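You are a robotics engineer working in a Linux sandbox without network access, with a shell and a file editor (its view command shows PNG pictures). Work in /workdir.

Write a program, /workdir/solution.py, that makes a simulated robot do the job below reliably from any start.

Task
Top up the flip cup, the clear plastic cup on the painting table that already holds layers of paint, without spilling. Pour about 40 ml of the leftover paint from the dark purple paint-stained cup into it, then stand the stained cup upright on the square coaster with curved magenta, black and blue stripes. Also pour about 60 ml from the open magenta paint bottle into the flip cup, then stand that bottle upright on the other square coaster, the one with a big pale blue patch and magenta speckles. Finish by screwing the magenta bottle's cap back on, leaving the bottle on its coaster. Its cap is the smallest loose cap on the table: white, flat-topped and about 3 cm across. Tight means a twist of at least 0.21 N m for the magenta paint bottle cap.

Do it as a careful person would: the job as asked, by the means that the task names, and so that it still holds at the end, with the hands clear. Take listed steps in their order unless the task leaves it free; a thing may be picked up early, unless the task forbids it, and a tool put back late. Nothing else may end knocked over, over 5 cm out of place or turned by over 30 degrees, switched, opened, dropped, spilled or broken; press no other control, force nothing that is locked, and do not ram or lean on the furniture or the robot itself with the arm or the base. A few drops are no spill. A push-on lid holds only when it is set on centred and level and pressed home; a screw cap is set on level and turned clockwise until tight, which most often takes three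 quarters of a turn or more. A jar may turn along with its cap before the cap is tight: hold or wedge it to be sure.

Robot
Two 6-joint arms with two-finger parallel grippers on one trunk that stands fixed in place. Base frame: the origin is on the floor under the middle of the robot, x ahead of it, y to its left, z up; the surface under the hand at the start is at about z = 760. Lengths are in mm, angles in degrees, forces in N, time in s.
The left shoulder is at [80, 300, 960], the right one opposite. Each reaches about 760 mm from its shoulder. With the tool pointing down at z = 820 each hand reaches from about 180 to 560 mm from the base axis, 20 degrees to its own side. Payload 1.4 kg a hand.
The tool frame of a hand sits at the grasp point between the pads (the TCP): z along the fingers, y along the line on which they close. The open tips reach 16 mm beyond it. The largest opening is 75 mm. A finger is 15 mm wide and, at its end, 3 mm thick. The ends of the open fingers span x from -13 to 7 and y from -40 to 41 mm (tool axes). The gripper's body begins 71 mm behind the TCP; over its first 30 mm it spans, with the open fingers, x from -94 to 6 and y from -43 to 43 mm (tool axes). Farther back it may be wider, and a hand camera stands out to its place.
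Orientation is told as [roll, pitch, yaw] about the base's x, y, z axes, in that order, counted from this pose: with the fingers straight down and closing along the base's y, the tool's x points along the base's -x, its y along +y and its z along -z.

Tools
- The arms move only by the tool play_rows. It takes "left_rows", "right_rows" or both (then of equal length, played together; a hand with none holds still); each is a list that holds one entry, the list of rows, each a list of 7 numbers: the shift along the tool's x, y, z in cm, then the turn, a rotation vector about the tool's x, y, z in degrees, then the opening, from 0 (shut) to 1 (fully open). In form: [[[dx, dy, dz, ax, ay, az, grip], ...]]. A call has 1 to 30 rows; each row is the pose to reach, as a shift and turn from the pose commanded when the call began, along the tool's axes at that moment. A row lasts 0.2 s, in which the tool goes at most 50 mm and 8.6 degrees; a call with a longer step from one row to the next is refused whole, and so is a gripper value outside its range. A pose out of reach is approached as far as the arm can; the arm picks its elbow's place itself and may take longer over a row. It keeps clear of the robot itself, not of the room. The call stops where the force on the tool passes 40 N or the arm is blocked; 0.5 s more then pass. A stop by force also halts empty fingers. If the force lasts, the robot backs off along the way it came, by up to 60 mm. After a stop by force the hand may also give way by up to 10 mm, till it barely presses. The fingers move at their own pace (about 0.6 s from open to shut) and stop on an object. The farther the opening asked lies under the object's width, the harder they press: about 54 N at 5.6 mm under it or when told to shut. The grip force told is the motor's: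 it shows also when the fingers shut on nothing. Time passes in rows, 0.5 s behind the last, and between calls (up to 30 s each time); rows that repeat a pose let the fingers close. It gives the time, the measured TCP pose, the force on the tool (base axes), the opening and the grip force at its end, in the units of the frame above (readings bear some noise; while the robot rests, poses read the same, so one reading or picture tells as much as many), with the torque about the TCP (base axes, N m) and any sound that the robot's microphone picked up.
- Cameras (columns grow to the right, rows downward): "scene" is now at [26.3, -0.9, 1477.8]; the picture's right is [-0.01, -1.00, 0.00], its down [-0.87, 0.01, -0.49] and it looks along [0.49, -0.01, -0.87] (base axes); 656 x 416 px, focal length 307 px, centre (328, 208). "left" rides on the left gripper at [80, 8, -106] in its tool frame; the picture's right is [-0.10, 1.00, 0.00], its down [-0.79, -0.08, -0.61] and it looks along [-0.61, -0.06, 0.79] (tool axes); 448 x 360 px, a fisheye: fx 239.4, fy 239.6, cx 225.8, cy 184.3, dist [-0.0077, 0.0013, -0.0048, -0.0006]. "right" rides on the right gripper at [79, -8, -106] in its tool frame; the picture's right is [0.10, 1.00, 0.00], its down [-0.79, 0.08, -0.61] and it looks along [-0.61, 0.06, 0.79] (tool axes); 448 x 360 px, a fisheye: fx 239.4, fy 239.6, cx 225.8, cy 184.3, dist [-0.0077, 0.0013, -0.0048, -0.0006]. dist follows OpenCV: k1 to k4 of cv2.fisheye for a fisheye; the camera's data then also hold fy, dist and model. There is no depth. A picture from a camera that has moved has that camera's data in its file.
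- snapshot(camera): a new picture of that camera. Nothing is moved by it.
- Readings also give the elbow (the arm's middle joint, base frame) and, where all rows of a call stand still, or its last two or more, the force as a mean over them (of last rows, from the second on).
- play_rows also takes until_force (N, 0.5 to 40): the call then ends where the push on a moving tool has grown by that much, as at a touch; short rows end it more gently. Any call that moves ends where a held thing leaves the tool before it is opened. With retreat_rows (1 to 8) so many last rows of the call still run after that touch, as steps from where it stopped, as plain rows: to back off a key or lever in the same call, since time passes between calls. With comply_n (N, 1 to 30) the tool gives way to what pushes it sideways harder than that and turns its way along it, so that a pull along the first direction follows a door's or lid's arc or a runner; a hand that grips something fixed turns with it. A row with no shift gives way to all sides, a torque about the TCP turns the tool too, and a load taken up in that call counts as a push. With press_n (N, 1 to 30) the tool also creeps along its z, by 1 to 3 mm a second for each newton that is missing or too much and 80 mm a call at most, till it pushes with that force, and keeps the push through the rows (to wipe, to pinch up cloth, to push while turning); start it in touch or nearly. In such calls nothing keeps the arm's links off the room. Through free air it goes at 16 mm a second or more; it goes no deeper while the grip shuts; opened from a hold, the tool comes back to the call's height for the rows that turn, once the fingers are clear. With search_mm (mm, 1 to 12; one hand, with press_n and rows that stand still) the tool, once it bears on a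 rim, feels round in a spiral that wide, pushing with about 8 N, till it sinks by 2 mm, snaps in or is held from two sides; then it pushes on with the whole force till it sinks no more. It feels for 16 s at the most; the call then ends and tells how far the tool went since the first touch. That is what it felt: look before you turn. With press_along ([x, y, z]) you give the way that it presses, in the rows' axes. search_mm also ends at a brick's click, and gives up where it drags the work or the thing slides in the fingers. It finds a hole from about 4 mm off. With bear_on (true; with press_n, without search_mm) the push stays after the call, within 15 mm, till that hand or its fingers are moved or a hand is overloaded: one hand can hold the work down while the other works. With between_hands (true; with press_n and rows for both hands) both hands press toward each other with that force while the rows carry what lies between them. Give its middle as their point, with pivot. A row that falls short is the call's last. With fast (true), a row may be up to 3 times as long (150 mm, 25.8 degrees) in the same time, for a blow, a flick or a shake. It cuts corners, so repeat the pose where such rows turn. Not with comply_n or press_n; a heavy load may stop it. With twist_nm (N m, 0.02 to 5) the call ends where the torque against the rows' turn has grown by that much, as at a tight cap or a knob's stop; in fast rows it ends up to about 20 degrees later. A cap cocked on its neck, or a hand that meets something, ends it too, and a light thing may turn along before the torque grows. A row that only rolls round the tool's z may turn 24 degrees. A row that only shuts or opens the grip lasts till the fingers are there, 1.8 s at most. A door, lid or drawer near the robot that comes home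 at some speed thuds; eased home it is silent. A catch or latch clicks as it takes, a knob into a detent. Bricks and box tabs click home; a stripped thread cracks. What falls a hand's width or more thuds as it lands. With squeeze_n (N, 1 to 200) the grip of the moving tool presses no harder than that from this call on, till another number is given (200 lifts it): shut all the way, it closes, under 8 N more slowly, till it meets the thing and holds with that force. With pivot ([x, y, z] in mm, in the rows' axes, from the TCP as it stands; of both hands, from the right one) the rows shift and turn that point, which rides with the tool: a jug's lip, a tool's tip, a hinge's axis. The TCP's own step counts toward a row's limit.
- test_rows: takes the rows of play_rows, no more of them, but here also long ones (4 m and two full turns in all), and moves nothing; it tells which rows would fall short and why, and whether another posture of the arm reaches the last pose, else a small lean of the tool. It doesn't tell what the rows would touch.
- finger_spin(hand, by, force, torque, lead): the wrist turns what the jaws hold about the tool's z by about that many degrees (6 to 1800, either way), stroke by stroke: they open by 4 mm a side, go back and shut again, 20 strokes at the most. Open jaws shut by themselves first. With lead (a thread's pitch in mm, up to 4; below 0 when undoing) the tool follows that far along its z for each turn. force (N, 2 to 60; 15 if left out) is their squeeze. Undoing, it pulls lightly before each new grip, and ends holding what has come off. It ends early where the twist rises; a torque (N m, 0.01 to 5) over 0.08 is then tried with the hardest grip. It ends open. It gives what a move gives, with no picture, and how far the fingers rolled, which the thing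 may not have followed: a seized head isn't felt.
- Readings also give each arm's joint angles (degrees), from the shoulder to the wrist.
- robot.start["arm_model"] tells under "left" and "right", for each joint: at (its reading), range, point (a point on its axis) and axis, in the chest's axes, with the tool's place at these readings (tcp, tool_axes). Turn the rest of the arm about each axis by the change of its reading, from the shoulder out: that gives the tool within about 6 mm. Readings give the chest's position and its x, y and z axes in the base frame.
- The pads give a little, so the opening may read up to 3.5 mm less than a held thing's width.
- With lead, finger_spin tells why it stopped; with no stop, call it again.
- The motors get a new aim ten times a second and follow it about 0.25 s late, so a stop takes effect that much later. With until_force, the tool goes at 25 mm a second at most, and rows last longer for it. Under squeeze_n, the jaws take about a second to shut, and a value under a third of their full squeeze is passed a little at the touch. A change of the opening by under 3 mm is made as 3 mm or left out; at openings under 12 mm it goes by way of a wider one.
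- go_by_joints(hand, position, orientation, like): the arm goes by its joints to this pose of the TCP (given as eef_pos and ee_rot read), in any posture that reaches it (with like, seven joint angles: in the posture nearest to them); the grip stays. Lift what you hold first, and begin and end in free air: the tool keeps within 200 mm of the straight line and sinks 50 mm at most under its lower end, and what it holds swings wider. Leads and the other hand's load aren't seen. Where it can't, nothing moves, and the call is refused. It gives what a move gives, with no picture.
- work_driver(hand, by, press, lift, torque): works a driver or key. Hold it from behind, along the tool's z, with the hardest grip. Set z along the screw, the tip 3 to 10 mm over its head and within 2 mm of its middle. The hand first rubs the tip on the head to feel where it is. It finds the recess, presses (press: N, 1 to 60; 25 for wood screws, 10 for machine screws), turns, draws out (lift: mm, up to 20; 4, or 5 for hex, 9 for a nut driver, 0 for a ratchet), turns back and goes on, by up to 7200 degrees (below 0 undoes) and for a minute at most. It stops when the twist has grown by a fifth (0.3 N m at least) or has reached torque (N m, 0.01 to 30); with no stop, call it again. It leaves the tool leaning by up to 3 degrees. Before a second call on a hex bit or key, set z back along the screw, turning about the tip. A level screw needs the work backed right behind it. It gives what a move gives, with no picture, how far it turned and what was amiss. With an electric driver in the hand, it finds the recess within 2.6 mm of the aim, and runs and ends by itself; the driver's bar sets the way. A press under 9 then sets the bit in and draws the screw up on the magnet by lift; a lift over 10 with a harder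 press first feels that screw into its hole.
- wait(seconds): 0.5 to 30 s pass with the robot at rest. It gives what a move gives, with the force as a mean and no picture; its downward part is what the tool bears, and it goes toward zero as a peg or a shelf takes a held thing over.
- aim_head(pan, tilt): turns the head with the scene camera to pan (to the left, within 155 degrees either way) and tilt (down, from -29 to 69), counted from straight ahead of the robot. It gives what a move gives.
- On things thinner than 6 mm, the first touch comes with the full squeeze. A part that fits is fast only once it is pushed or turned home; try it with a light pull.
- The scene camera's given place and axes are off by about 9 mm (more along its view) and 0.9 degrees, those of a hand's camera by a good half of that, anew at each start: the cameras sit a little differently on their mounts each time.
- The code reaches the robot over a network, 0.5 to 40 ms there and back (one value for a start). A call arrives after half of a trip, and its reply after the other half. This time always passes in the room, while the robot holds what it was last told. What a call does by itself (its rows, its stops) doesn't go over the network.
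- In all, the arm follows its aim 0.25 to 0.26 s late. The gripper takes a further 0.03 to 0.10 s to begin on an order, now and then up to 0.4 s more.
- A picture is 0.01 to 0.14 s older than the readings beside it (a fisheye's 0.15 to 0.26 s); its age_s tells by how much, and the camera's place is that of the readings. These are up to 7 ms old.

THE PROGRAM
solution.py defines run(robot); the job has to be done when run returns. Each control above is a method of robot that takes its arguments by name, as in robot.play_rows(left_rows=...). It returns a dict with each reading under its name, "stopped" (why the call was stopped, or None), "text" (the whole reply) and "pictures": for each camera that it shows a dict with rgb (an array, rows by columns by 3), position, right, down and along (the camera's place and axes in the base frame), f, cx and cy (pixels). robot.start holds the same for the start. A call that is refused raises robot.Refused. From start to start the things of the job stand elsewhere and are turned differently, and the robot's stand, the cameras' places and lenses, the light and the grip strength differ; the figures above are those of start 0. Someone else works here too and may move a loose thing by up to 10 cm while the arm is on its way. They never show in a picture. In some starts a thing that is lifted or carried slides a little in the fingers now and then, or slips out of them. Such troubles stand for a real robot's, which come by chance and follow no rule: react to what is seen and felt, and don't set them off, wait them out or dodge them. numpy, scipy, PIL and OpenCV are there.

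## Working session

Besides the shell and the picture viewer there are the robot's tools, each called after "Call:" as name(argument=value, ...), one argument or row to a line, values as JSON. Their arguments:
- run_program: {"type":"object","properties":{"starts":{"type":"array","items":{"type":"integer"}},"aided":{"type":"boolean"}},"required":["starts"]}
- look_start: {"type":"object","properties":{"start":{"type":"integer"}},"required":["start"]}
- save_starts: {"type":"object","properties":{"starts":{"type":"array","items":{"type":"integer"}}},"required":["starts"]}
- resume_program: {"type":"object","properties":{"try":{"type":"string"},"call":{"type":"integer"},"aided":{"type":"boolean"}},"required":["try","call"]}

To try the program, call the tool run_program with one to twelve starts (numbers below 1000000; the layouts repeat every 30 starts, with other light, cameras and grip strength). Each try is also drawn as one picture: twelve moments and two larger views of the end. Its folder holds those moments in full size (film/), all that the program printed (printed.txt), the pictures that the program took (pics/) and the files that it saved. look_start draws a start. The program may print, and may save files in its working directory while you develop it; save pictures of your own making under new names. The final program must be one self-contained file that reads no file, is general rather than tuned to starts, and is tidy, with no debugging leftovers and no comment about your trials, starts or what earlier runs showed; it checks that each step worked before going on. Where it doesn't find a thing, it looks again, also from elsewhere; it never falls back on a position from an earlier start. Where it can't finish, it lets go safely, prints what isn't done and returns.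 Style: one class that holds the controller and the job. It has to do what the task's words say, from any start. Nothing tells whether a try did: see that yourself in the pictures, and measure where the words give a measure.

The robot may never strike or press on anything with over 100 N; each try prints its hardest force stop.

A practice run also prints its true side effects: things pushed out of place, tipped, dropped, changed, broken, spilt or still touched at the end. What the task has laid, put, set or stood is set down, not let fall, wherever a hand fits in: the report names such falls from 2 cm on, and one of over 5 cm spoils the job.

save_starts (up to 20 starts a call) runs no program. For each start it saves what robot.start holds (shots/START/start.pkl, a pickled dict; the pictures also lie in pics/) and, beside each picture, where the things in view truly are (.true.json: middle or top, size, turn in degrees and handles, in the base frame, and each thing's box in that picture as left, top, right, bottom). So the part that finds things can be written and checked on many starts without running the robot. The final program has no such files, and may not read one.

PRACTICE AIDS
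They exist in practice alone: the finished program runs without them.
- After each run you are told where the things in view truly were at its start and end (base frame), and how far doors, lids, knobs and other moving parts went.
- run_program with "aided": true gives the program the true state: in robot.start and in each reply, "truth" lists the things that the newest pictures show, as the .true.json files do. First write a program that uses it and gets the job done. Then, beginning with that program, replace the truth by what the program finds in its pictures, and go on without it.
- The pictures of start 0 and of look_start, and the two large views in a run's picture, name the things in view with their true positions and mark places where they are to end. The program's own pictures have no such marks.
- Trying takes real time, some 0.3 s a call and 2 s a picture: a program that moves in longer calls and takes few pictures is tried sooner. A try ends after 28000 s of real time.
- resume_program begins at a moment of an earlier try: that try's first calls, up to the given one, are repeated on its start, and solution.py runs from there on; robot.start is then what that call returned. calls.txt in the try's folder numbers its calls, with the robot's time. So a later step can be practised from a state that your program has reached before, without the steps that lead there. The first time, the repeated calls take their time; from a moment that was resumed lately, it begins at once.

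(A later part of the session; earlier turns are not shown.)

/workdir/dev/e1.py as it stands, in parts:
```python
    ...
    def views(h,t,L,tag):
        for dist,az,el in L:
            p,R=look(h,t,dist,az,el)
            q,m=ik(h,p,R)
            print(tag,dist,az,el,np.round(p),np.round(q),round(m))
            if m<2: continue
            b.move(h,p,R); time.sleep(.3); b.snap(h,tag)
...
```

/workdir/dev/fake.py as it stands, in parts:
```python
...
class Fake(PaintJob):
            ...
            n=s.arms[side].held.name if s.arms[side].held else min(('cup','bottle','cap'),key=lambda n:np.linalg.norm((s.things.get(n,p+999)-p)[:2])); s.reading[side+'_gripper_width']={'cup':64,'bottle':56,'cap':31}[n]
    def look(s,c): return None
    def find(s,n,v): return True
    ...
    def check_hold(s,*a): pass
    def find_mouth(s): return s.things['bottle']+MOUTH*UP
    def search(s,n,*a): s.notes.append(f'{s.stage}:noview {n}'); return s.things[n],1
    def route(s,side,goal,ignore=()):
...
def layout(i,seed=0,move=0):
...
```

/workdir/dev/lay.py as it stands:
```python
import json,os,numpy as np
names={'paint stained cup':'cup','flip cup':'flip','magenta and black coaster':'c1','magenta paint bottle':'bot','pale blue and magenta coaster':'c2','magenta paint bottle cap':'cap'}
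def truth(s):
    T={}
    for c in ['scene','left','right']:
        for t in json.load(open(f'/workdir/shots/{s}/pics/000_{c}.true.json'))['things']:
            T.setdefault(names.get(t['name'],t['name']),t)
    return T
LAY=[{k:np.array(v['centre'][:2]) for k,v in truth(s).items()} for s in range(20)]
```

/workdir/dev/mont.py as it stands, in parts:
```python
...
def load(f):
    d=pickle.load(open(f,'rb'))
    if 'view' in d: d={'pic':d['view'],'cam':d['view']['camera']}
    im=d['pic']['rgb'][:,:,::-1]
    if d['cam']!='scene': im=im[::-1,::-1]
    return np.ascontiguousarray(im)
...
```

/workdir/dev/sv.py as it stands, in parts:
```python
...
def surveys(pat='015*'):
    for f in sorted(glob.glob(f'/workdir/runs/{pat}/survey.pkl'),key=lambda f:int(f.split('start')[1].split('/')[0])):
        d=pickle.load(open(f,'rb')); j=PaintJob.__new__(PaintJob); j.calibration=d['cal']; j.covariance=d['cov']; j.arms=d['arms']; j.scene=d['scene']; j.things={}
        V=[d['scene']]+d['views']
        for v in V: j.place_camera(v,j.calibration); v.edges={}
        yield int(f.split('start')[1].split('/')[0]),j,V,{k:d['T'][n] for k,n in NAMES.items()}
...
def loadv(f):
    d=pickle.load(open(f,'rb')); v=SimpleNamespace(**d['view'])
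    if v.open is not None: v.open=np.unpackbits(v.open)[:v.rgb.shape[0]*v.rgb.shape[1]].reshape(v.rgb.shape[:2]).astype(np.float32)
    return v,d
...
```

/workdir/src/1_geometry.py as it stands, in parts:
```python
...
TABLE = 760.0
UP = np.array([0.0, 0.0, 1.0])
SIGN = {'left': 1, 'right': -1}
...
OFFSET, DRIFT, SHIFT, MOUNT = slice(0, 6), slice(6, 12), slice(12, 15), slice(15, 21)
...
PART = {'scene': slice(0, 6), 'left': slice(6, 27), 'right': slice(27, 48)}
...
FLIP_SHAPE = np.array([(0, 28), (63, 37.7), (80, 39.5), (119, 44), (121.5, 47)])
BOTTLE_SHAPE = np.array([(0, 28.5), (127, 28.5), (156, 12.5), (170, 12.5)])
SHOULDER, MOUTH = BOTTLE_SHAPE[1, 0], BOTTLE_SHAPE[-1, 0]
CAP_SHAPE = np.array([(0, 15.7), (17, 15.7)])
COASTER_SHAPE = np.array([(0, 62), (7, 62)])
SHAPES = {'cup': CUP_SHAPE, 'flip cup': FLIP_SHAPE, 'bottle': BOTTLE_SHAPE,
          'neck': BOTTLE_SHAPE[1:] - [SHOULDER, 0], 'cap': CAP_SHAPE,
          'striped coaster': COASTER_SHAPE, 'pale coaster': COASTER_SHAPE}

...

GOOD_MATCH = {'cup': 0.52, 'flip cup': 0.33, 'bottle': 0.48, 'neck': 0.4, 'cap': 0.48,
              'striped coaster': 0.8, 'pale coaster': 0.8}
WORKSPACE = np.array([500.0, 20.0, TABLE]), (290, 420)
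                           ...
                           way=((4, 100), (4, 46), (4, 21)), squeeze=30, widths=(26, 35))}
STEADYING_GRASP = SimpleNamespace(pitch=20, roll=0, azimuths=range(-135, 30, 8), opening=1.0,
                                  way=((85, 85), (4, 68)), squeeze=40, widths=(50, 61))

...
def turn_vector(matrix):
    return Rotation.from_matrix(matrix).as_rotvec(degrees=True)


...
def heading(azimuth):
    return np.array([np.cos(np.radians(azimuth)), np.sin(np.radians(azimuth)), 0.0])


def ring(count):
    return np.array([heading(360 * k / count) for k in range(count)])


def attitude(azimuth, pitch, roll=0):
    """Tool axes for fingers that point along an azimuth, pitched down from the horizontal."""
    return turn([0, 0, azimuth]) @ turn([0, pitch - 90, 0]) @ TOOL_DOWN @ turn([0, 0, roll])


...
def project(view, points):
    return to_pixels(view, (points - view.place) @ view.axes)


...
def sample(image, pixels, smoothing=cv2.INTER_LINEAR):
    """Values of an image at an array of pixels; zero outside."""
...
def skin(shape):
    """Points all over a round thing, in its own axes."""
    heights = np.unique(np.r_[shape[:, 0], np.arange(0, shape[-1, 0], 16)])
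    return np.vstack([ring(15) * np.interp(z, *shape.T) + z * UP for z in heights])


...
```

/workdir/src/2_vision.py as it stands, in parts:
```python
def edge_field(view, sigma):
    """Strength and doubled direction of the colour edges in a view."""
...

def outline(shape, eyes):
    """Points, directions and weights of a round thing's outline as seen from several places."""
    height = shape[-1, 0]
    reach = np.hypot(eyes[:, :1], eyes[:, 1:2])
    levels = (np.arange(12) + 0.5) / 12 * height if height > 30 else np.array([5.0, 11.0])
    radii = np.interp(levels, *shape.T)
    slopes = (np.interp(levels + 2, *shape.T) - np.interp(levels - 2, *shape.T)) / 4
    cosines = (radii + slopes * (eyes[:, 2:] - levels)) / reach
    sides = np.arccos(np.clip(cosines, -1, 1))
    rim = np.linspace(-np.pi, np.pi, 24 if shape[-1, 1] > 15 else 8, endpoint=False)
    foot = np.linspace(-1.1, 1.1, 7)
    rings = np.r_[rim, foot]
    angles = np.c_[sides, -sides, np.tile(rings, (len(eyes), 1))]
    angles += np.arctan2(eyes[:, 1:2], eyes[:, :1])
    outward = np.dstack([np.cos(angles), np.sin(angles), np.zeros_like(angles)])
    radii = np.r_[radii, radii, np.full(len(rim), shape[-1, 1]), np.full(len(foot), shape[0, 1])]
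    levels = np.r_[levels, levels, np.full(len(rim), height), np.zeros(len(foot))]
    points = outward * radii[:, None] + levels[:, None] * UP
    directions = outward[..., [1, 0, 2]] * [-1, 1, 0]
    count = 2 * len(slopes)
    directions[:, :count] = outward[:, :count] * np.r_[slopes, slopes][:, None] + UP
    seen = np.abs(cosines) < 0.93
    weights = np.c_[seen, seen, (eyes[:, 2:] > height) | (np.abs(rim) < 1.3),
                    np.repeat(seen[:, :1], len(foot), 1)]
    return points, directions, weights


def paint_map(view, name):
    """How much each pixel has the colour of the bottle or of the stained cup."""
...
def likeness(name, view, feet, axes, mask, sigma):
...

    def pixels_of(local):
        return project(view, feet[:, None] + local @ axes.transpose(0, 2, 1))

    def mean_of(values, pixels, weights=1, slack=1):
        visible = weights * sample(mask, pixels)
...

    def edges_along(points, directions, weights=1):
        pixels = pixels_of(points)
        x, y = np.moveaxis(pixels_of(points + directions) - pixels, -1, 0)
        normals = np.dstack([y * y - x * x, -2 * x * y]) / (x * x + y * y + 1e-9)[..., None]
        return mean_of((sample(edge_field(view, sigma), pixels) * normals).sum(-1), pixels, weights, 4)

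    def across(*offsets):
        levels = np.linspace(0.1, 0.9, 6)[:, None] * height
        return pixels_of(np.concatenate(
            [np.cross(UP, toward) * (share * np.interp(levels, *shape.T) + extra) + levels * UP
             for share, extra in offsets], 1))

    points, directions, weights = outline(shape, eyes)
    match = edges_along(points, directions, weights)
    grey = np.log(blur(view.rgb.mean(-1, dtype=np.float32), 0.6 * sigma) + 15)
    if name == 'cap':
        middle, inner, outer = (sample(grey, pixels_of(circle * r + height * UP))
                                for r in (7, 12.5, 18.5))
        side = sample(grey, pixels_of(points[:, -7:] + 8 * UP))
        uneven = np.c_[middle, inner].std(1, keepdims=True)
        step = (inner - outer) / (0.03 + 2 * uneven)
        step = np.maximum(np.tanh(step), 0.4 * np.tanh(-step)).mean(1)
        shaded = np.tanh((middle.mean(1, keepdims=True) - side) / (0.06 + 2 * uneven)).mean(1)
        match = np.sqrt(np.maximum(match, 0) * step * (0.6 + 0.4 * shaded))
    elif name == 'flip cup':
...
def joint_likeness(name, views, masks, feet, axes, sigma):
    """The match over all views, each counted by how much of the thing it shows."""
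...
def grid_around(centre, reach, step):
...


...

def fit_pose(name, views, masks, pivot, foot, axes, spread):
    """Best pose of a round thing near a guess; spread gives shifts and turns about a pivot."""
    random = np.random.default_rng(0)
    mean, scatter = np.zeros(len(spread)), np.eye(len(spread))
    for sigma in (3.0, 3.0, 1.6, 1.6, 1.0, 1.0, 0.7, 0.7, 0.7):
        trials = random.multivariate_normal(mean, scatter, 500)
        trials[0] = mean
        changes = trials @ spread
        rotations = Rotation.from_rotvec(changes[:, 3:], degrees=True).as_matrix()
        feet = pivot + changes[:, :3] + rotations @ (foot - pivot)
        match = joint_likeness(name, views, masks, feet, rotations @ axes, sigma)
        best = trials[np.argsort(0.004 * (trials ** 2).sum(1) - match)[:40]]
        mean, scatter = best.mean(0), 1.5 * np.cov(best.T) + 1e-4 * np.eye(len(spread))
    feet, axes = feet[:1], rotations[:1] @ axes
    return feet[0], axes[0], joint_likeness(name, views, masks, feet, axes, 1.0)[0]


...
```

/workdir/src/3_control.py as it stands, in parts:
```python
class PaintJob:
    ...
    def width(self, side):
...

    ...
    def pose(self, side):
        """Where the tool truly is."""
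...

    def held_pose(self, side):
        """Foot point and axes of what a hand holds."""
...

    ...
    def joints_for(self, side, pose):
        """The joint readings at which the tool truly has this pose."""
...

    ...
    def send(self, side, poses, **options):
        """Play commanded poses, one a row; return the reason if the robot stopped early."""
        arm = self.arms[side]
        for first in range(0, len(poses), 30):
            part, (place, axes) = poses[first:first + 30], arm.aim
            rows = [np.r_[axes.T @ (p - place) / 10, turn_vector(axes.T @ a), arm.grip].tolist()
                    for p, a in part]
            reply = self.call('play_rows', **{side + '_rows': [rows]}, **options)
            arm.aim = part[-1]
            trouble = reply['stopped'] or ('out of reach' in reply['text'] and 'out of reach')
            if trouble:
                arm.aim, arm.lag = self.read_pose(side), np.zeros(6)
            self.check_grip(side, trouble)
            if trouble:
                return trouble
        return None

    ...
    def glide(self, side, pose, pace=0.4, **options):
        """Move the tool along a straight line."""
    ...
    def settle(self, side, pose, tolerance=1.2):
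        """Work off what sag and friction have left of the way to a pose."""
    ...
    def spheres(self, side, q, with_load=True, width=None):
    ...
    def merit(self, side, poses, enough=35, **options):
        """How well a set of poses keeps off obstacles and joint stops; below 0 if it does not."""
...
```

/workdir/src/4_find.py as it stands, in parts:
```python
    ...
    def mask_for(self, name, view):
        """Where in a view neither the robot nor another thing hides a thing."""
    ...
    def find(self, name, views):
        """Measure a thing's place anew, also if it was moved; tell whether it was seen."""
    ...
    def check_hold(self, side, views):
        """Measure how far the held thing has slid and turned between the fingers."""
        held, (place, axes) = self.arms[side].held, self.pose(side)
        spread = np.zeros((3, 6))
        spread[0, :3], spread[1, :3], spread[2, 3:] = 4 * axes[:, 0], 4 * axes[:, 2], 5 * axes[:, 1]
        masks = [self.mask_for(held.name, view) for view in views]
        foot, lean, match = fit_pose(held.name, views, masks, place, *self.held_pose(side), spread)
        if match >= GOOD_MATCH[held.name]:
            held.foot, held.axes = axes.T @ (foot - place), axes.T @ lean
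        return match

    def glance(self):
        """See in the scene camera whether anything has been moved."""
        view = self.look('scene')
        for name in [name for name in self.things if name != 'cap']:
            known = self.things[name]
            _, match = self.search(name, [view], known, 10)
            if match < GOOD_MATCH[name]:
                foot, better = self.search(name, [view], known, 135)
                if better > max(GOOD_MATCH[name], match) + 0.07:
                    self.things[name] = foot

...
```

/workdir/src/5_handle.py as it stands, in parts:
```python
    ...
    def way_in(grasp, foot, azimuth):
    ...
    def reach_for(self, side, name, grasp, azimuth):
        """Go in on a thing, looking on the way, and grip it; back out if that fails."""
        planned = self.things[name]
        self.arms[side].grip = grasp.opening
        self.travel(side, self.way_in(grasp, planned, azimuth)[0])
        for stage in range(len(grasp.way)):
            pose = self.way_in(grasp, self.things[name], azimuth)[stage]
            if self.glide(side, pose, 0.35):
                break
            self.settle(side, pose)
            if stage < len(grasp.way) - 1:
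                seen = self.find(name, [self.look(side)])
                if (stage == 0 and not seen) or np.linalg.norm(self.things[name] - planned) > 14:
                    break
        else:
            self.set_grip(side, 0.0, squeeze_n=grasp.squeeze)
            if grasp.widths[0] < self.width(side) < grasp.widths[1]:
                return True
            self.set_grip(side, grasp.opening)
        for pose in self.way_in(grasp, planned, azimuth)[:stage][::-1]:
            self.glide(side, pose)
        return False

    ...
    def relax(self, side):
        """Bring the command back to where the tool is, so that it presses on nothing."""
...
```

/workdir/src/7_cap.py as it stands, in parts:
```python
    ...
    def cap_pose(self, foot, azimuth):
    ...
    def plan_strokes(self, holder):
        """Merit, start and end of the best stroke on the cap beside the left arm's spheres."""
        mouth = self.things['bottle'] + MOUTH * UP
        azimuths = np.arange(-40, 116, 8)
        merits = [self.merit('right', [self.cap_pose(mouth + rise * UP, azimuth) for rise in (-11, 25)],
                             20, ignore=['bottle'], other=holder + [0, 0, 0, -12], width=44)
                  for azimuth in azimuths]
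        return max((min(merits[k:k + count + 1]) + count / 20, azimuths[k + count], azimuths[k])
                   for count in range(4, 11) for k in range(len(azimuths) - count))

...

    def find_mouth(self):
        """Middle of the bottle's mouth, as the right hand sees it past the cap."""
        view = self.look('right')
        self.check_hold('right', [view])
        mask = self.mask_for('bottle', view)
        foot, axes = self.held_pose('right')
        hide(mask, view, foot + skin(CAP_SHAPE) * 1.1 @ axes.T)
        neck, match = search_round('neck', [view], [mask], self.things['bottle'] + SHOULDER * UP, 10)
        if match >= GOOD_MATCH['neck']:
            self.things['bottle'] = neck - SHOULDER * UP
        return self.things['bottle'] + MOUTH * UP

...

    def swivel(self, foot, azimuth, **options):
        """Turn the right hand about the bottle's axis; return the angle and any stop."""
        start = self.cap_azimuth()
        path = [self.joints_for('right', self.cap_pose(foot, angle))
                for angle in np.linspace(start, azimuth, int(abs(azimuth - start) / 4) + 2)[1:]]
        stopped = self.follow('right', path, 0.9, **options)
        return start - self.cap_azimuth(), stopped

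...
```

View /workdir/view/a.png

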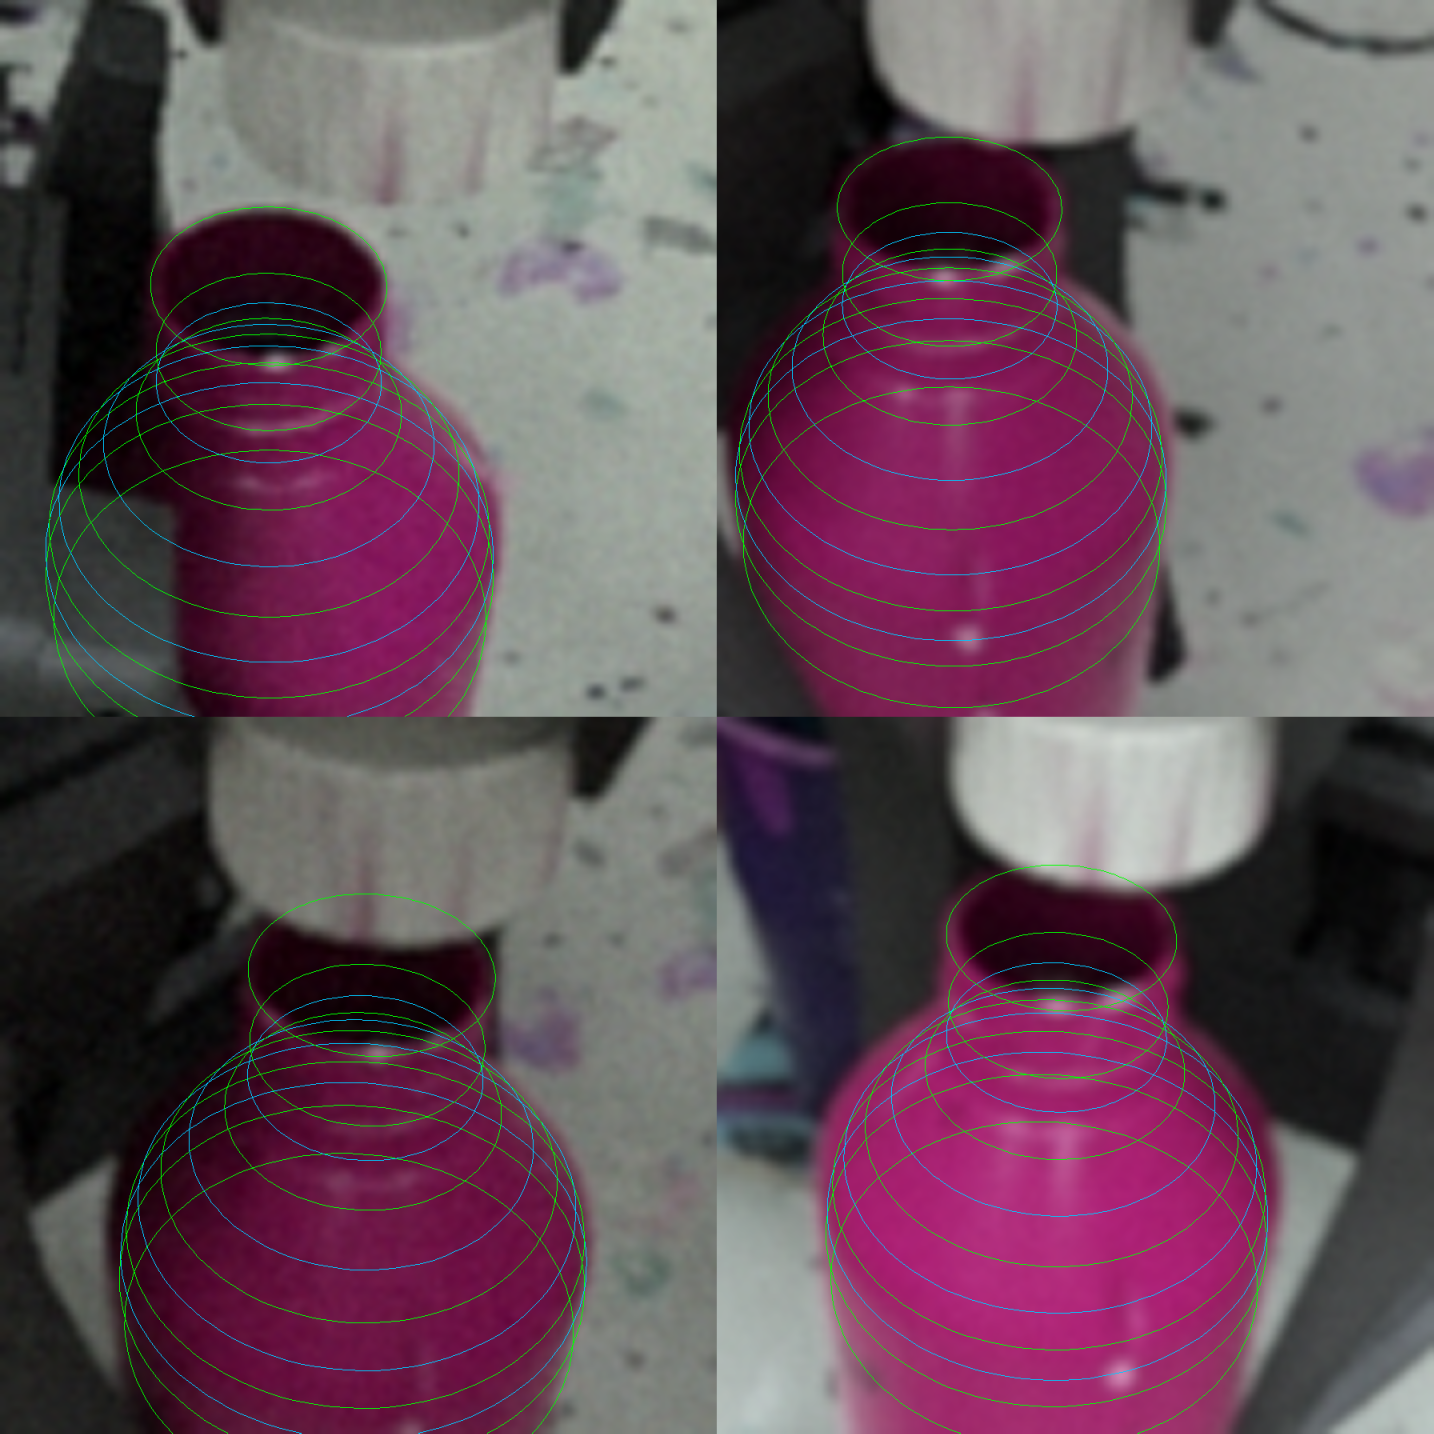

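```bash
cd /workdir/src; cp -r /workdir/src /workdir/dev/src_v19; python3 - <<'E'
import re
def sub(f,a,b,n=1):
    s=open(f).read(); assert s.count(a)>=1,(f,a); open(f,'w').write(s.replace(a,b) if n==0 else s.replace(a,b,n))
sub('1_geometry.py',"""BOTTLE_SHAPE = np.array([(0, 28.5), (127, 28.5), (156, 12.5), (170, 12.5)])
SHOULDER, MOUTH = BOTTLE_SHAPE[1, 0], BOTTLE_SHAPE[-1, 0]
""","""BOTTLE_SHAPE = np.array([(0, 28.5), (124, 28.5), (135, 26), (145, 20), (155, 12.8), (170, 12.5)])
MOUTH_HEIGHT, MOUTH_RADIUS = BOTTLE_SHAPE[-1, 0], 11.3
""")
sub('1_geometry.py',"""'bottle': BOTTLE_SHAPE,
          'neck': BOTTLE_SHAPE[1:] - [SHOULDER, 0], 'cap': CAP_SHAPE,
""","""'bottle': BOTTLE_SHAPE, 'cap': CAP_SHAPE,
""")
sub('1_geometry.py',"""'neck': 0.4, 'cap': 0.48,
              'striped coaster': 0.8, 'pale coaster': 0.8}""","""'mouth': 0.5, 'cap': 0.48,
              'striped coaster': 0.75, 'pale coaster': 0.75}""")
sub('1_geometry.py',"""SimpleNamespace(pitch=20, roll=0, azimuths=range(-135, 30, 8), opening=1.0,
                                  way=((85, 85), (4, 68)), squeeze=40, widths=(50, 61))""","""SimpleNamespace(pitch=7, roll=0, azimuths=range(-135, 30, 8), opening=1.0,
                                  way=((80, 104), (3, 100)), squeeze=35, widths=(50, 61))""")
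sub('2_vision.py','''def outline(shape, eyes):''','''def edge_match(view, sigma, points, directions):
    """How clearly a view shows edges that run through these points along these directions."""
    pixels = project(view, points)
    x, y = np.moveaxis(project(view, points + directions) - pixels, -1, 0)
    normals = np.dstack([y * y - x * x, -2 * x * y]) / (x * x + y * y + 1e-9)[..., None]
    return (sample(edge_field(view, sigma), pixels) * normals).sum(-1)


def outline(shape, eyes):''')
sub('2_vision.py','''    def pixels_of(local):
        return project(view, feet[:, None] + local @ axes.transpose(0, 2, 1))
''','''    def turned(local):
        return local @ axes.transpose(0, 2, 1)

    def pixels_of(local):
        return project(view, feet[:, None] + turned(local))
''')
sub('2_vision.py','''        pixels = pixels_of(points)
        x, y = np.moveaxis(pixels_of(points + directions) - pixels, -1, 0)
        normals = np.dstack([y * y - x * x, -2 * x * y]) / (x * x + y * y + 1e-9)[..., None]
        return mean_of((sample(edge_field(view, sigma), pixels) * normals).sum(-1), pixels, weights, 4)
''','''        edges = edge_match(view, sigma, feet[:, None] + turned(points), turned(directions))
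        return mean_of(edges, pixels_of(points), weights, 4)
''')
sub('2_vision.py',"    if name == 'cap':\n        middle","    if name == 'cap' and feet[0, 2] < TABLE + 30:\n        middle")
sub('2_vision.py',"    else:\n        painted","    elif name != 'cap':\n        painted")
sub('2_vision.py','''def fit_pose(''','''def search_mouth(view, centre):
    """Best middle of the bottle's mouth near a centre at that height, and its match."""
    circle, painted = ring(36)[None], paint_map(view, 'bottle')
    for reach, step, sigma in ((16, 0.8, 1.0), (1.5, 0.15, 0.7)):
        centres = grid_around(centre, reach, step).reshape(-1, 1, 3)
        match = edge_match(view, sigma, centres + MOUTH_RADIUS * circle, np.cross(UP, circle)).mean(1)
        match *= sample(painted, project(view, centres + 0.75 * MOUTH_RADIUS * circle)).mean(1)
        centre = centres[match.argmax(), 0]
    return centre, match.max()


def fit_pose(''')
sub('2_vision.py','''    """Best pose of a round thing near a guess; spread gives shifts and turns about a pivot."""
''','''    """Best pose of a round thing near a guess, its match and that of the guess.

    The rows of spread are the likely shifts and turns about the pivot.
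    """
''')
sub('2_vision.py','''    feet, axes = feet[:1], rotations[:1] @ axes
    return feet[0], axes[0], joint_likeness(name, views, masks, feet, axes, 1.0)[0]
''','''    feet, axes = np.array([feet[0], foot]), np.array([rotations[0] @ axes, axes])
    return feet[0], axes[0], *joint_likeness(name, views, masks, feet, axes, 1.0)
''')
sub('4_find.py','''        masks = [self.mask_for(held.name, view) for view in views]
        foot, lean, match = fit_pose(held.name, views, masks, place, *self.held_pose(side), spread)
        if match >= GOOD_MATCH[held.name]:
            held.foot, held.axes = axes.T @ (foot - place), axes.T @ lean
        return match
''','''        masks = [self.mask_for(held.name, view) for view in views]
        if held.name == 'cap':
            spread, masks = np.vstack([0.5 * spread, np.r_[0.7 * axes[:, 1], 0, 0, 0]]), [
                np.ones_like(mask) for mask in masks]
        foot, lean, match, before = fit_pose(held.name, views, masks, place, *self.held_pose(side), spread)
        if match >= 0.8 * GOOD_MATCH[held.name] and (match > before + 0.06 or held.name == 'cap'):
            held.foot, held.axes = axes.T @ (foot - place), axes.T @ lean
        return np.array([match, before]) * 10
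''')
sub('4_find.py','''        for name in [name for name in self.things if name != 'cap']:
            known = self.things[name]
            _, match''','''        for name, known in self.things.items():
            covered = any(np.linalg.norm(foot - known) < 40 and foot[2] > known[2]
                          for foot in self.things.values())
            if name == 'cap' or covered:
                continue
            _, match''')
sub('5_handle.py','''            if stage < len(grasp.way) - 1:
                seen = self.find(name, [self.look(side)])
                if (stage == 0 and not seen) or np.linalg.norm(self.things[name] - planned) > 14:
                    break
''','''            if stage == len(grasp.way) - 1:
                continue
            view, known = self.look(side), self.things[name]
            foot, match = self.search(name, [view], known, 12)
            if match < (0.6 if stage else 0.9) * GOOD_MATCH[name] or np.linalg.norm(foot - planned) > 14:
                break
            if view.place[2] < TABLE + 80:
                foot = foot - heading(azimuth) * (heading(azimuth) @ (foot - known))
            if match >= 0.9 * GOOD_MATCH[name]:
                self.things[name] = foot
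''')
sub('3_control.py','''            if trouble:
                arm.aim, arm.lag''','''            if trouble or 'press_n' in options:
                arm.aim, arm.lag''')
s=open('7_cap.py').read()
a=s.index('    def find_mouth'); b=s.index('    def swivel')
s=s[:a]+'''    def find_mouth(self, mouth):
        """Middle of the bottle's mouth at its known height, as the right hand sees it past the cap."""
        view = self.look('right')
        self.check_hold('right', [view])
        mouth, match = search_mouth(view, mouth)
        if match < GOOD_MATCH['mouth']:
            raise RuntimeError("the bottle's mouth cannot be seen")
        self.things['bottle'] = np.r_[mouth[:2], self.things['bottle'][2]]
        return mouth

    def lower_cap(self, mouth, azimuth):
        """Lower the cap along the neck's axis till it rests; return its height."""
        for rise, tolerance in ((8, 1.2), (3, 0.5)):
            self.glide('right', self.cap_pose(mouth + rise * UP, azimuth), 0.25)
            self.settle('right', self.cap_pose(mouth + rise * UP, azimuth), tolerance)
        heights = [self.held_pose('right')[0][2]]
        while len(heights) < 3 or heights[-3] - heights[-1] > 2 and heights[-1] > mouth[2] - 16:
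            self.glide('right', self.cap_pose(np.r_[mouth[:2], heights[-1] - 3], azimuth), 0.1)
            heights.append(self.held_pose('right')[0][2])
        return heights[-1]

    def seat_cap(self, azimuth):
        """Set the cap level on the neck, so that it sinks onto the thread."""
        mouth = self.things['bottle'] + MOUTH_HEIGHT * UP
        top = mouth[2]
        self.travel('right', self.cap_pose(mouth + 32 * UP, azimuth))
        for _ in range(5):
            self.settle('right', self.cap_pose(mouth + 26 * UP, azimuth))
            mouth = self.find_mouth(mouth)
            self.settle('right', self.cap_pose(mouth + 24 * UP, azimuth), 0.8)
            mouth = self.find_mouth(mouth)
            height = self.lower_cap(mouth, azimuth)
            if height < top - 6:
                self.relax('right')
                return self.held_pose('right')[0]
            self.glide('right', self.cap_pose(mouth + 12 * UP, azimuth), 0.25)
            mouth[2] = np.clip(height, top - 3, top + 3)
        raise RuntimeError('the cap does not go onto the neck')

'''+s[b:]
s=s.replace('MOUTH * UP','MOUTH_HEIGHT * UP').replace("other=holder + [0, 0, 0, -12], width=44","other=holder, width=44")
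open('7_cap.py','w').write(s)
E
cat > dbg.py <<'E'

import pickle, traceback, copy
NAMES={'cup':'paint stained cup','flip cup':'flip cup','striped coaster':'magenta and black coaster','bottle':'magenta paint bottle','pale coaster':'pale blue and magenta coaster','cap':'magenta paint bottle cap'}
class Dbg(PaintJob):
    n=0; calls=0
    def log(self,*a): print(f"[{self.calls} {self.reading['time_s']:.0f}]",*a,file=self.f,flush=True)
    def call(self,tool,**a):
        r=super().call(tool,**a); self.calls+=1
        with open('record.pkl','ab') as f: pickle.dump((self.calls,tool,a,{k:v for k,v in r.items() if k not in('pictures','text')}),f)
        for t in r.get('truth') or []: self.T[t['name']]=t; self.fresh[t['name']]=self.calls
        extra=[l for l in r['text'].split('\n') if not l.startswith(('left_','right_','chest','head','time','left joints allow','right joints allow','taken','stops so far')) and l.strip()]
        if extra or r['stopped']: self.log('>>',tool,extra or r['stopped'])
        return r
    def save(self,v,tag):
        d=dict(vars(v)); d['edges']={}; d['open']=np.packbits(v.open>.5) if hasattr(v,'open') else None; d.pop('cloth',0)
        v.n=self.n
        pickle.dump({'view':d,'T':dict(self.T),'things':dict(self.things),'held':{s:(a.held,self.pose(s),self.width(s)) for s,a in self.arms.items()},'t':self.reading['time_s'],'off':self.off},open(f'v{self.n:03d}_{v.camera}_{tag}.pkl','wb')); self.n+=1
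    def look(self,c):
        v=super().look(c); self.save(v,'look')
        if c!='scene' and self.things and not v.registered: self.log('unregistered',v.n,c)
        return v
    def heldtruth(self):
        for s,a in self.arms.items():
            if a.held and self.fresh.get(NAMES[a.held.name],-9)>=self.calls-2:
                t=self.T[NAMES[a.held.name]]; f,A=self.held_pose(s); c=f+A[:,2]*{'cup':62,'bottle':85,'cap':8.5}[a.held.name]
                return 'err',c-t['centre']-self.off,'tilt',round(np.degrees(np.arccos(min(A[2,2],1))),1),t['tilt'],'w',self.width(s)
        return ()
    def check_hold(self,side,views):
        h=self.arms[side].held; f,A=h.foot.copy(),h.axes.copy(); b=self.heldtruth(); m=super().check_hold(side,views)
        self.log('  hold',h.name,views[-1].n,m,*b,*(('=>',*self.heldtruth()[:4],'d',h.foot-f,round(turn_vector(h.axes@A.T)[1],1)) if (h.foot!=f).any() else ())); return m
    def rel(self):
        c,b=self.T.get(NAMES['cap']),self.T.get(NAMES['bottle'])
        return ('true rel',np.array(c['centre'])-b['centre']-[0,0,93.5],'tilts',c['tilt'],b['tilt']) if c and b else ()
    def find_mouth(self,g):
        m=super().find_mouth(g); self.log('  mouth',m,'d',m-g,'rel',self.held_pose('right')[0]-m,*self.rel()); return m
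    def lower_cap(self,m,az):
        h=super().lower_cap(m,az); self.log('  lowered',self.held_pose('right')[0]-m,self.reading['right_wrist_force'],*self.rel()); return h
    def swivel(self,foot,az,**k):
        r=super().swivel(foot,az,**k); self.log('  swivel',az,round(r[0],1),bool(r[1]),self.held_pose('right')[0]-foot,self.reading['right_wrist_force'],self.reading['right_ft_torque'],self.width('right'),*self.rel(),[self.T[NAMES[k]]['yaw'] for k in('cap','bottle') if self.T]); return r
    def err(self,name,foot):
        t=self.T.get(NAMES[name]); return (foot-t['centre']-self.off)[:2] if t else foot
    def search(self,name,views,centre,reach):
        foot,m=super().search(name,views,centre,reach)
        if reach!=10 or m<GOOD_MATCH[name]: self.log('search',name,[getattr(v,'n','?') for v in views],reach,self.err(name,foot),round(float(m),2))
        return foot,m
    def survey(self):
        super().survey()
        if self.T: self.off=np.r_[np.mean([self.err(k,f) for k,f in self.things.items()],0),0]
        self.log('off',self.off,self.calibration[:6])
        for s in SIGN: self.log(s,*[self.calibration[PART[s]][k] for k in(OFFSET,SHIFT,MOUNT)])
    def note(self,view,*a):
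        self.save(view,'pour'); t=[self.T[NAMES[x.held.name]]['tilt'] for x in self.arms.values() if x.held and self.T]
        self.log('  pour',view.n,np.array(a),t)
    def travel(self,side,goal,*a,**k):
        if self.things: self.log('travel',side,goal[0],self.joints_for(side,goal).round())
        return super().travel(side,goal,*a,**k)
def _wrap(name):
    def f(self,*a,**k):
        self.log('==',name,*[x for x in a if isinstance(x,(str,int,float,np.integer))])
        if name in CHECK:
            d={k:v for k,v in vars(self).items() if k not in('robot','f')}; d['reading']={k:v for k,v in d['reading'].items() if k!='pictures'}; d['scene']=copy.copy(d['scene']); d['scene'].edges={}
            pickle.dump(d,open(f'state{self.calls:03d}_{name}.pkl','wb'))
        t=time.process_time(); r=getattr(PaintJob,name)(self,*a,**k)
        if r is not None and not isinstance(r,SimpleNamespace): self.log('  ->',name,r,f'{time.process_time()-t:.0f}s')
        return r
    setattr(Dbg,name,f)
CHECK=('pour','stand_on','close_bottle','steady_bottle','seat_cap','screw')
for _n in('take','pour','stand_on','set_down','reach_for','close_bottle','seat_cap','screw','plan_pour','steady_bottle','release'):
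    if hasattr(PaintJob,_n): _wrap(_n)
STATE=None
def experiment(j): j.run()
def run(robot):
    np.set_printoptions(precision=1,suppress=True,linewidth=170)
    if STATE:
        j=Dbg.__new__(Dbg); vars(j).update(pickle.load(open(STATE,'rb'))); j.robot=robot; j.reading.update(robot.start)
    else:
        j=Dbg(robot); j.T={}; j.fresh={}; j.off=np.zeros(3)
    j.f=open('log.txt','w')
    import builtins; globals()['print']=lambda *a,**k:(builtins.print(*a,**k),k or j.log('PRINT',*a))
    try: experiment(j)
    except Exception: j.log(traceback.format_exc()); print(traceback.format_exc()[-400:])
E
echo 'cd /workdir/src; if [ "$1" = final ]; then cat [0-9]_*.py > ../solution.py; else cat [0-9]_*.py dbg.py $1 > ../solution.py; fi; python3 -m py_compile ../solution.py' > mk.sh
sh mk.sh; cd ../dev; export OMP_NUM_THREADS=1; cat > t38.py <<'E'
from sv import *
for s,n in ((0,98),(1,105),(3,117),(2,106),(0,99),(1,106)):
    v,d=loadv(glob.glob(f'../runs/019_start{s}/v{n:03d}*')[0]); h,(p,a),w=d['held']['right']
    c,m=search_mouth(v,d['things']['bottle']+170*UP)
    sp=np.zeros((4,6)); sp[0,:3]=2*a[:,0]; sp[1,:3]=2*a[:,2]; sp[2,3:]=2.5*a[:,1]; sp[3,:3]=.7*a[:,1]
    f,A,m1,m0=fit_pose('cap',[v],[np.ones_like(v.open)],p,p+a@h.foot,a@h.axes,sp)
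    T=np.array(d['T']['magenta paint bottle']['centre']); C=np.array(d['T']['magenta paint bottle cap']['centre'])
    print(s,round(m,2),'rel',c-(p+a@h.foot),'fit',c-f,'true',T+[0,0,85]-C+[0,0,8.5],round(m1,2),round(m0,2),turn_vector(A@(a@h.axes).T))
E=[]
for s,j,V,T in surveys():
    for v in V: 
        if not hasattr(v,'level'): v.level=58
    f,m=j.search('bottle',[V[0]]+V[1:][1::2],np.r_[T['bottle']['centre'][:2],760.],20); g,_=j.search('cup',[V[0]]+V[1:][1::2],np.r_[T['cup']['centre'][:2],760.],20)
    E.append(np.r_[(f-T['bottle']['centre']-g+T['cup']['centre'])[:2],m*10])
print(np.array(E).T)
E
python3 t38.py; sed -i "s/def find_mouth(s): return s.things\['bottle'\]+MOUTH\*UP/def find_mouth(s,m): return m/; s/def look(s,c): return None/def look(s,c): return SimpleNamespace(place=np.array([0,0,999.]))/; s/def search(s,n,\*a): s.notes.append(f'{s.stage}:noview {n}'); return/def search(s,n,*a): a[-1]==12 or s.notes.append(f'{s.stage}:noview {n}'); return/" fake.py; time python3 fake.py '[(i,0,0) for i in range(20)]' | sed 's/cup -.*down [-0-9]* | cap/ cap/'
```

```text
0 1.76 rel [-11.1   2.5 -22.3] fit [-11.2   2.3 -22.3] true [-12.    1.  -22.5] 0.44 0.37 [-2.8  0.9  0. ]
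1 1.77 rel [ -9.5   4.  -24.5] fit [ -8.6   3.2 -23.9] true [ -9.    2.  -24.5] 0.57 0.47 [-2.3 -0.2 -0. ]
3 0.58 rel [ -2.2   0.8 -21. ] fit [ -2.4  -1.  -19.8] true [  0.    5.  -21.5] 0.54 0.39 [-2.7  0.9  0. ]
2 1.49 rel [ -5.    0.1 -19.7] fit [ -4.5   0.2 -19.5] true [ -5.   -1.  -18.5] 0.64 0.61 [-0.9 -0.1  0. ]
0 0.5 rel [ -3.8 -15.2  -8.2] fit [ -3.6 -14.8  -8.6] true [-1.   1.  -8.5] 0.51 0.45 [-2.9  0.9  0. ]
1 0.62 rel [ -5.8 -12.9  -9.2] fit [ -5.3 -13.7  -8.7] true [-8.   1.  -9.5] 0.59 0.51 [-2.1 -0.2 -0. ]
[[ 0.2  1.8 -1.3  0.8  1.3 -1.6 -0.4  2.   2.9  1.8  1.8  1.8]
 [-2.2 -2.6 -3.4 -1.8 -2.4 -0.5 -1.6  0.9 -1.6  0.  -3.4  0.2]
 [ 7.9  7.6  7.5  6.5  7.5  7.5  7.8  6.5  7.4  7.6  7.9  7.5]]
(0, 0, 0) gap(23, 'cap right')  cap 18/0.8 | bottle -87/0.7 | stroke 96,16/0.8 4s
(1, 0, 0) gap(24, 'p1 left')  cap 18/0.8 | bottle -95/0.6 | stroke 96,56/0.9 4s
(2, 0, 0) gap(24, 'p1 left')  cap 18/0.8 | FAIL cap the bottle is out of reach L['steady_bottle1359'] 5s
(3, 0, 0) gap(12, 'cap right')  cap 18/0.8 | bottle -103/0.5 | stroke 112,40/1.0 4s
(4, 0, 0) gap(6, 'cap left')  cap 18/0.8 | bottle 17/0.2 | stroke 88,8/0.8 4s
(5, 0, 0) gap(5, 'cap left')  cap 18/0.8 | bottle -103/0.2 | stroke 112,40/1.1 3s
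(6, 0, 0) gap(-3, 'p2 right')  cap 18/0.8 | bottle 9/0.3 | stroke 96,16/0.8 4s
(7, 0, 0) gap(23, 'cap right')  cap 18/0.8 | bottle -95/0.9 | stroke 88,56/0.9 4s
(8, 0, 0) gap(-2, 'p2 right')  cap 82/0.7 | bottle -47/0.6 | stroke 104,24/0.8 4s
(9, 0, 0) gap(-3, 'p2 right')  cap 90/0.7 | bottle 9/0.9 | stroke 88,8/0.8 3s
(10, 0, 0) gap(16, 'cap right')  cap 18/0.8 | bottle -95/0.5 | stroke 112,48/1.0 4s
(11, 0, 0) gap(13, 'p2 right')  cap 18/0.7 | bottle -95/0.7 | stroke 96,56/0.9 3s
(12, 0, 0) gap(-2, 'p2 right')  cap 18/0.8 | bottle 9/0.4 | stroke 88,8/0.8 5s
(13, 0, 0) gap(11, 'cap left')  cap 18/0.8 | bottle -103/0.2 | stroke 104,48/1.0 3s
(14, 0, 0) gap(-7, 'cap left')  cap 26/0.7 | bottle -23/-7.4 | stroke 104,24/0.8 4s
(15, 0, 0) gap(24, 's1 left')  cap 18/0.8 | bottle -87/0.3 | FAIL cap the left hand has no clear way L['steady_bottle1359', 'grip1133', 'reach_for41', 'reach_for1097'] 5s
(16, 0, 0) gap(24, 'p1 left')  cap 18/0.8 | FAIL cap the bottle is out of reach L['steady_bottle1359'] 3s
(17, 0, 0) gap(11, 'p2 right')  cap 18/0.8 | bottle -63/0.5 | stroke 104,24/0.8 4s
(18, 0, 0) gap(10, 'cap left')  cap 18/0.8 | bottle -95/0.5 | stroke 112,56/1.0 5s
(19, 0, 0) gap(24, 'p1 left')  cap 18/0.8 | FAIL cap the bottle is out of reach L['steady_bottle1359'] 4s
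real	0m40.219s
user	1m17.054s
sys	0m1.278s
```

```bash
cd /workdir/dev; export OMP_NUM_THREADS=1; cat > t39.py <<'E'
from fake import *
def best(j,p,h,roll,back):
    g=SimpleNamespace(pitch=p,roll=roll,azimuths=range(-170,60,6),opening=1.,way=((back,h+4),(3,h)))
    R=[]
    for az in g.azimuths:
        m=j.merit('left',j.way_in(g,j.things['bottle'],az),ignore=['bottle'],width=75,other=())
        if m>0.1:
            s=j.plan_strokes(j.spheres('left',j.joints_for('left',j.way_in(g,j.things['bottle'],az)[-1]),width=57))
            R.append((m+s[0],az,m,s[0],s[1]-s[2]))
    if not R: return '-'
    r=max(R); return f'{r[1]}:{r[2]:.1f}/{r[3]:.1f}/{r[4]}'
def one(i):
    j=Fake(*layout(i)); T=j.things; T['cup']=T['striped coaster']+7*UP; T['bottle']=T['pale coaster']+7*UP; T.pop('cap')
    a=attitude(0,65); j.arms['right'].held=SimpleNamespace(name='cap',skin=skin(CAP_SHAPE),foot=a.T@np.array([4,0,-21.]),axes=a.T); j.reading['right_gripper_width']=31
    return f"{i} b{T['bottle'][:2].round()} cup{(T['cup']-T['bottle'])[:2].round()} flip{(T['flip cup']-T['bottle'])[:2].round()} "+'  '.join(best(j,*c) for c in C)
C=[(7,100,0,80),(7,100,0,50),(14,100,0,50),(0,112,0,50),(20,62,0,50),(25,75,180,50),(10,100,180,50)]
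if __name__=='__main__':
    import multiprocessing as mp
    print(C)
    for r in mp.Pool(2).imap(one,range(20)): print(r,flush=True)
E
python3 t39.py
```

```text
[(7, 100, 0, 80), (7, 100, 0, 50), (14, 100, 0, 50), (0, 112, 0, 50), (20, 62, 0, 50), (25, 75, 180, 50), (10, 100, 180, 50)]
0 b[441.  -2.] cup[-114.  210.] flip[149. -32.] -86:0.7/0.9/80  10:0.9/0.9/80  -92:1.0/0.3/32  -  -2:0.8/0.6/80  -110:1.0/0.8/32  -104:0.7/1.4/80
1 b[420. -17.] cup[-98. 206.] flip[174.  14.] -92:0.7/0.9/32  -92:0.8/0.9/32  -98:1.0/0.4/48  -  -2:0.8/0.6/32  -110:1.0/0.9/40  -110:0.7/1.5/80
2 b[369. -34.] cup[-54. 149.] flip[160. -36.] -  -  -116:0.4/0.5/48  -  -116:0.6/0.6/80  -122:0.8/0.9/32  -116:0.4/1.5/80
3 b[357. -48.] cup[-39. 273.] flip[181.   2.] -98:0.6/1.0/64  -98:0.9/1.0/64  -92:1.0/0.5/48  -  -98:0.8/0.6/80  -122:1.0/0.9/32  -116:0.7/1.5/80
4 b[434.  15.] cup[-31. 158.] flip[200.  30.] 16:0.3/0.8/80  10:0.8/0.9/80  -8:1.0/-2.6/32  -  -2:0.8/0.6/80  28:0.9/0.5/32  28:0.6/0.8/40
5 b[330. -38.] cup[-53. 193.] flip[190.  -9.] -110:0.4/1.0/80  -104:0.6/1.1/72  -116:0.9/0.5/48  -  -116:0.8/0.6/80  -122:1.0/0.9/32  -116:0.7/1.5/80
6 b[442. -26.] cup[-52. 177.] flip[143. -42.] 10:0.4/0.9/80  10:0.9/0.9/80  -110:0.7/0.4/40  16:0.2/1.1/80  -2:0.8/0.6/32  -110:0.8/0.8/32  -110:0.5/1.5/80
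7 b[458. -78.] cup[-134.  116.] flip[129. -28.] -92:0.9/0.9/80  -98:0.9/0.9/32  -98:1.0/0.4/40  -92:0.9/1.1/80  -2:0.8/0.6/32  22:1.0/0.8/32  -
8 b[ 424. -112.] cup[-39. 217.] flip[137.  62.] -50:0.6/0.9/80  -50:1.0/0.9/80  -98:0.8/0.4/48  -62:0.1/1.1/80  -8:0.8/0.7/32  -110:0.2/0.9/40  -
9 b[473. -62.] cup[-76. 214.] flip[139.  32.] 10:0.9/0.9/80  -2:1.0/0.9/80  -98:0.8/0.3/32  10:0.8/1.1/80  -2:0.8/0.6/32  22:0.7/0.8/40  -
10 b[362.  -9.] cup[-93. 197.] flip[162. -26.] -92:0.6/1.0/56  -92:0.7/1.0/56  -92:1.0/0.5/48  -  -98:0.8/0.6/80  -116:1.0/0.9/32  -110:0.7/1.5/80
11 b[ 429. -110.] cup[-88. 244.] flip[144.  99.] -98:0.8/0.9/48  -44:1.0/0.9/80  -92:1.0/0.4/32  -104:0.3/1.1/80  -8:0.8/0.7/32  16:0.3/0.8/32  -
12 b[445. -23.] cup[-36. 208.] flip[170.  30.] 10:0.5/0.9/80  10:0.9/0.9/80  -110:0.9/0.4/40  16:0.2/1.1/80  -2:0.8/0.6/32  -110:0.8/0.8/32  -110:0.2/1.5/80
13 b[380. -30.] cup[-81. 164.] flip[106. -77.] -104:0.3/1.0/56  -98:0.6/1.0/48  -110:0.9/0.4/40  -  -116:0.8/0.6/80  -116:1.0/0.9/32  -110:0.7/1.5/80
14 b[ 392. -115.] cup[-54. 139.] flip[130.  92.] -  -20:0.2/0.9/80  -8:0.7/-2.6/32  -  -20:0.5/0.7/40  -  -
15 b[338.  41.] cup[-21. 268.] flip[144.  24.] -86:0.3/1.0/48  -86:0.5/1.0/48  -92:1.0/0.5/48  -  -98:0.8/0.6/80  -110:0.9/0.9/40  -110:0.6/1.5/80
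16 b[352.  37.] cup[-37. 196.] flip[194.  81.] -  -98:0.1/1.0/48  -104:0.6/0.4/40  -  -104:0.7/0.6/80  -116:1.0/0.9/32  -110:0.6/1.5/80
17 b[422. -35.] cup[-26. 254.] flip[167.  21.] -62:0.5/0.9/80  -62:0.8/0.9/80  -98:1.0/0.4/48  -  -2:0.8/0.6/32  -116:1.0/0.9/32  -110:0.7/1.5/80
18 b[ 330. -108.] cup[-36. 259.] flip[126. 141.] -92:0.5/1.0/48  -98:0.7/1.0/64  -92:0.9/0.5/48  -  -98:0.8/0.6/80  -  -
19 b[361. -36.] cup[-27. 164.] flip[177.  23.] -  -  -116:0.4/0.5/48  -  -44:0.6/0.5/72  -122:0.6/0.9/32  -116:0.3/1.5/80
```

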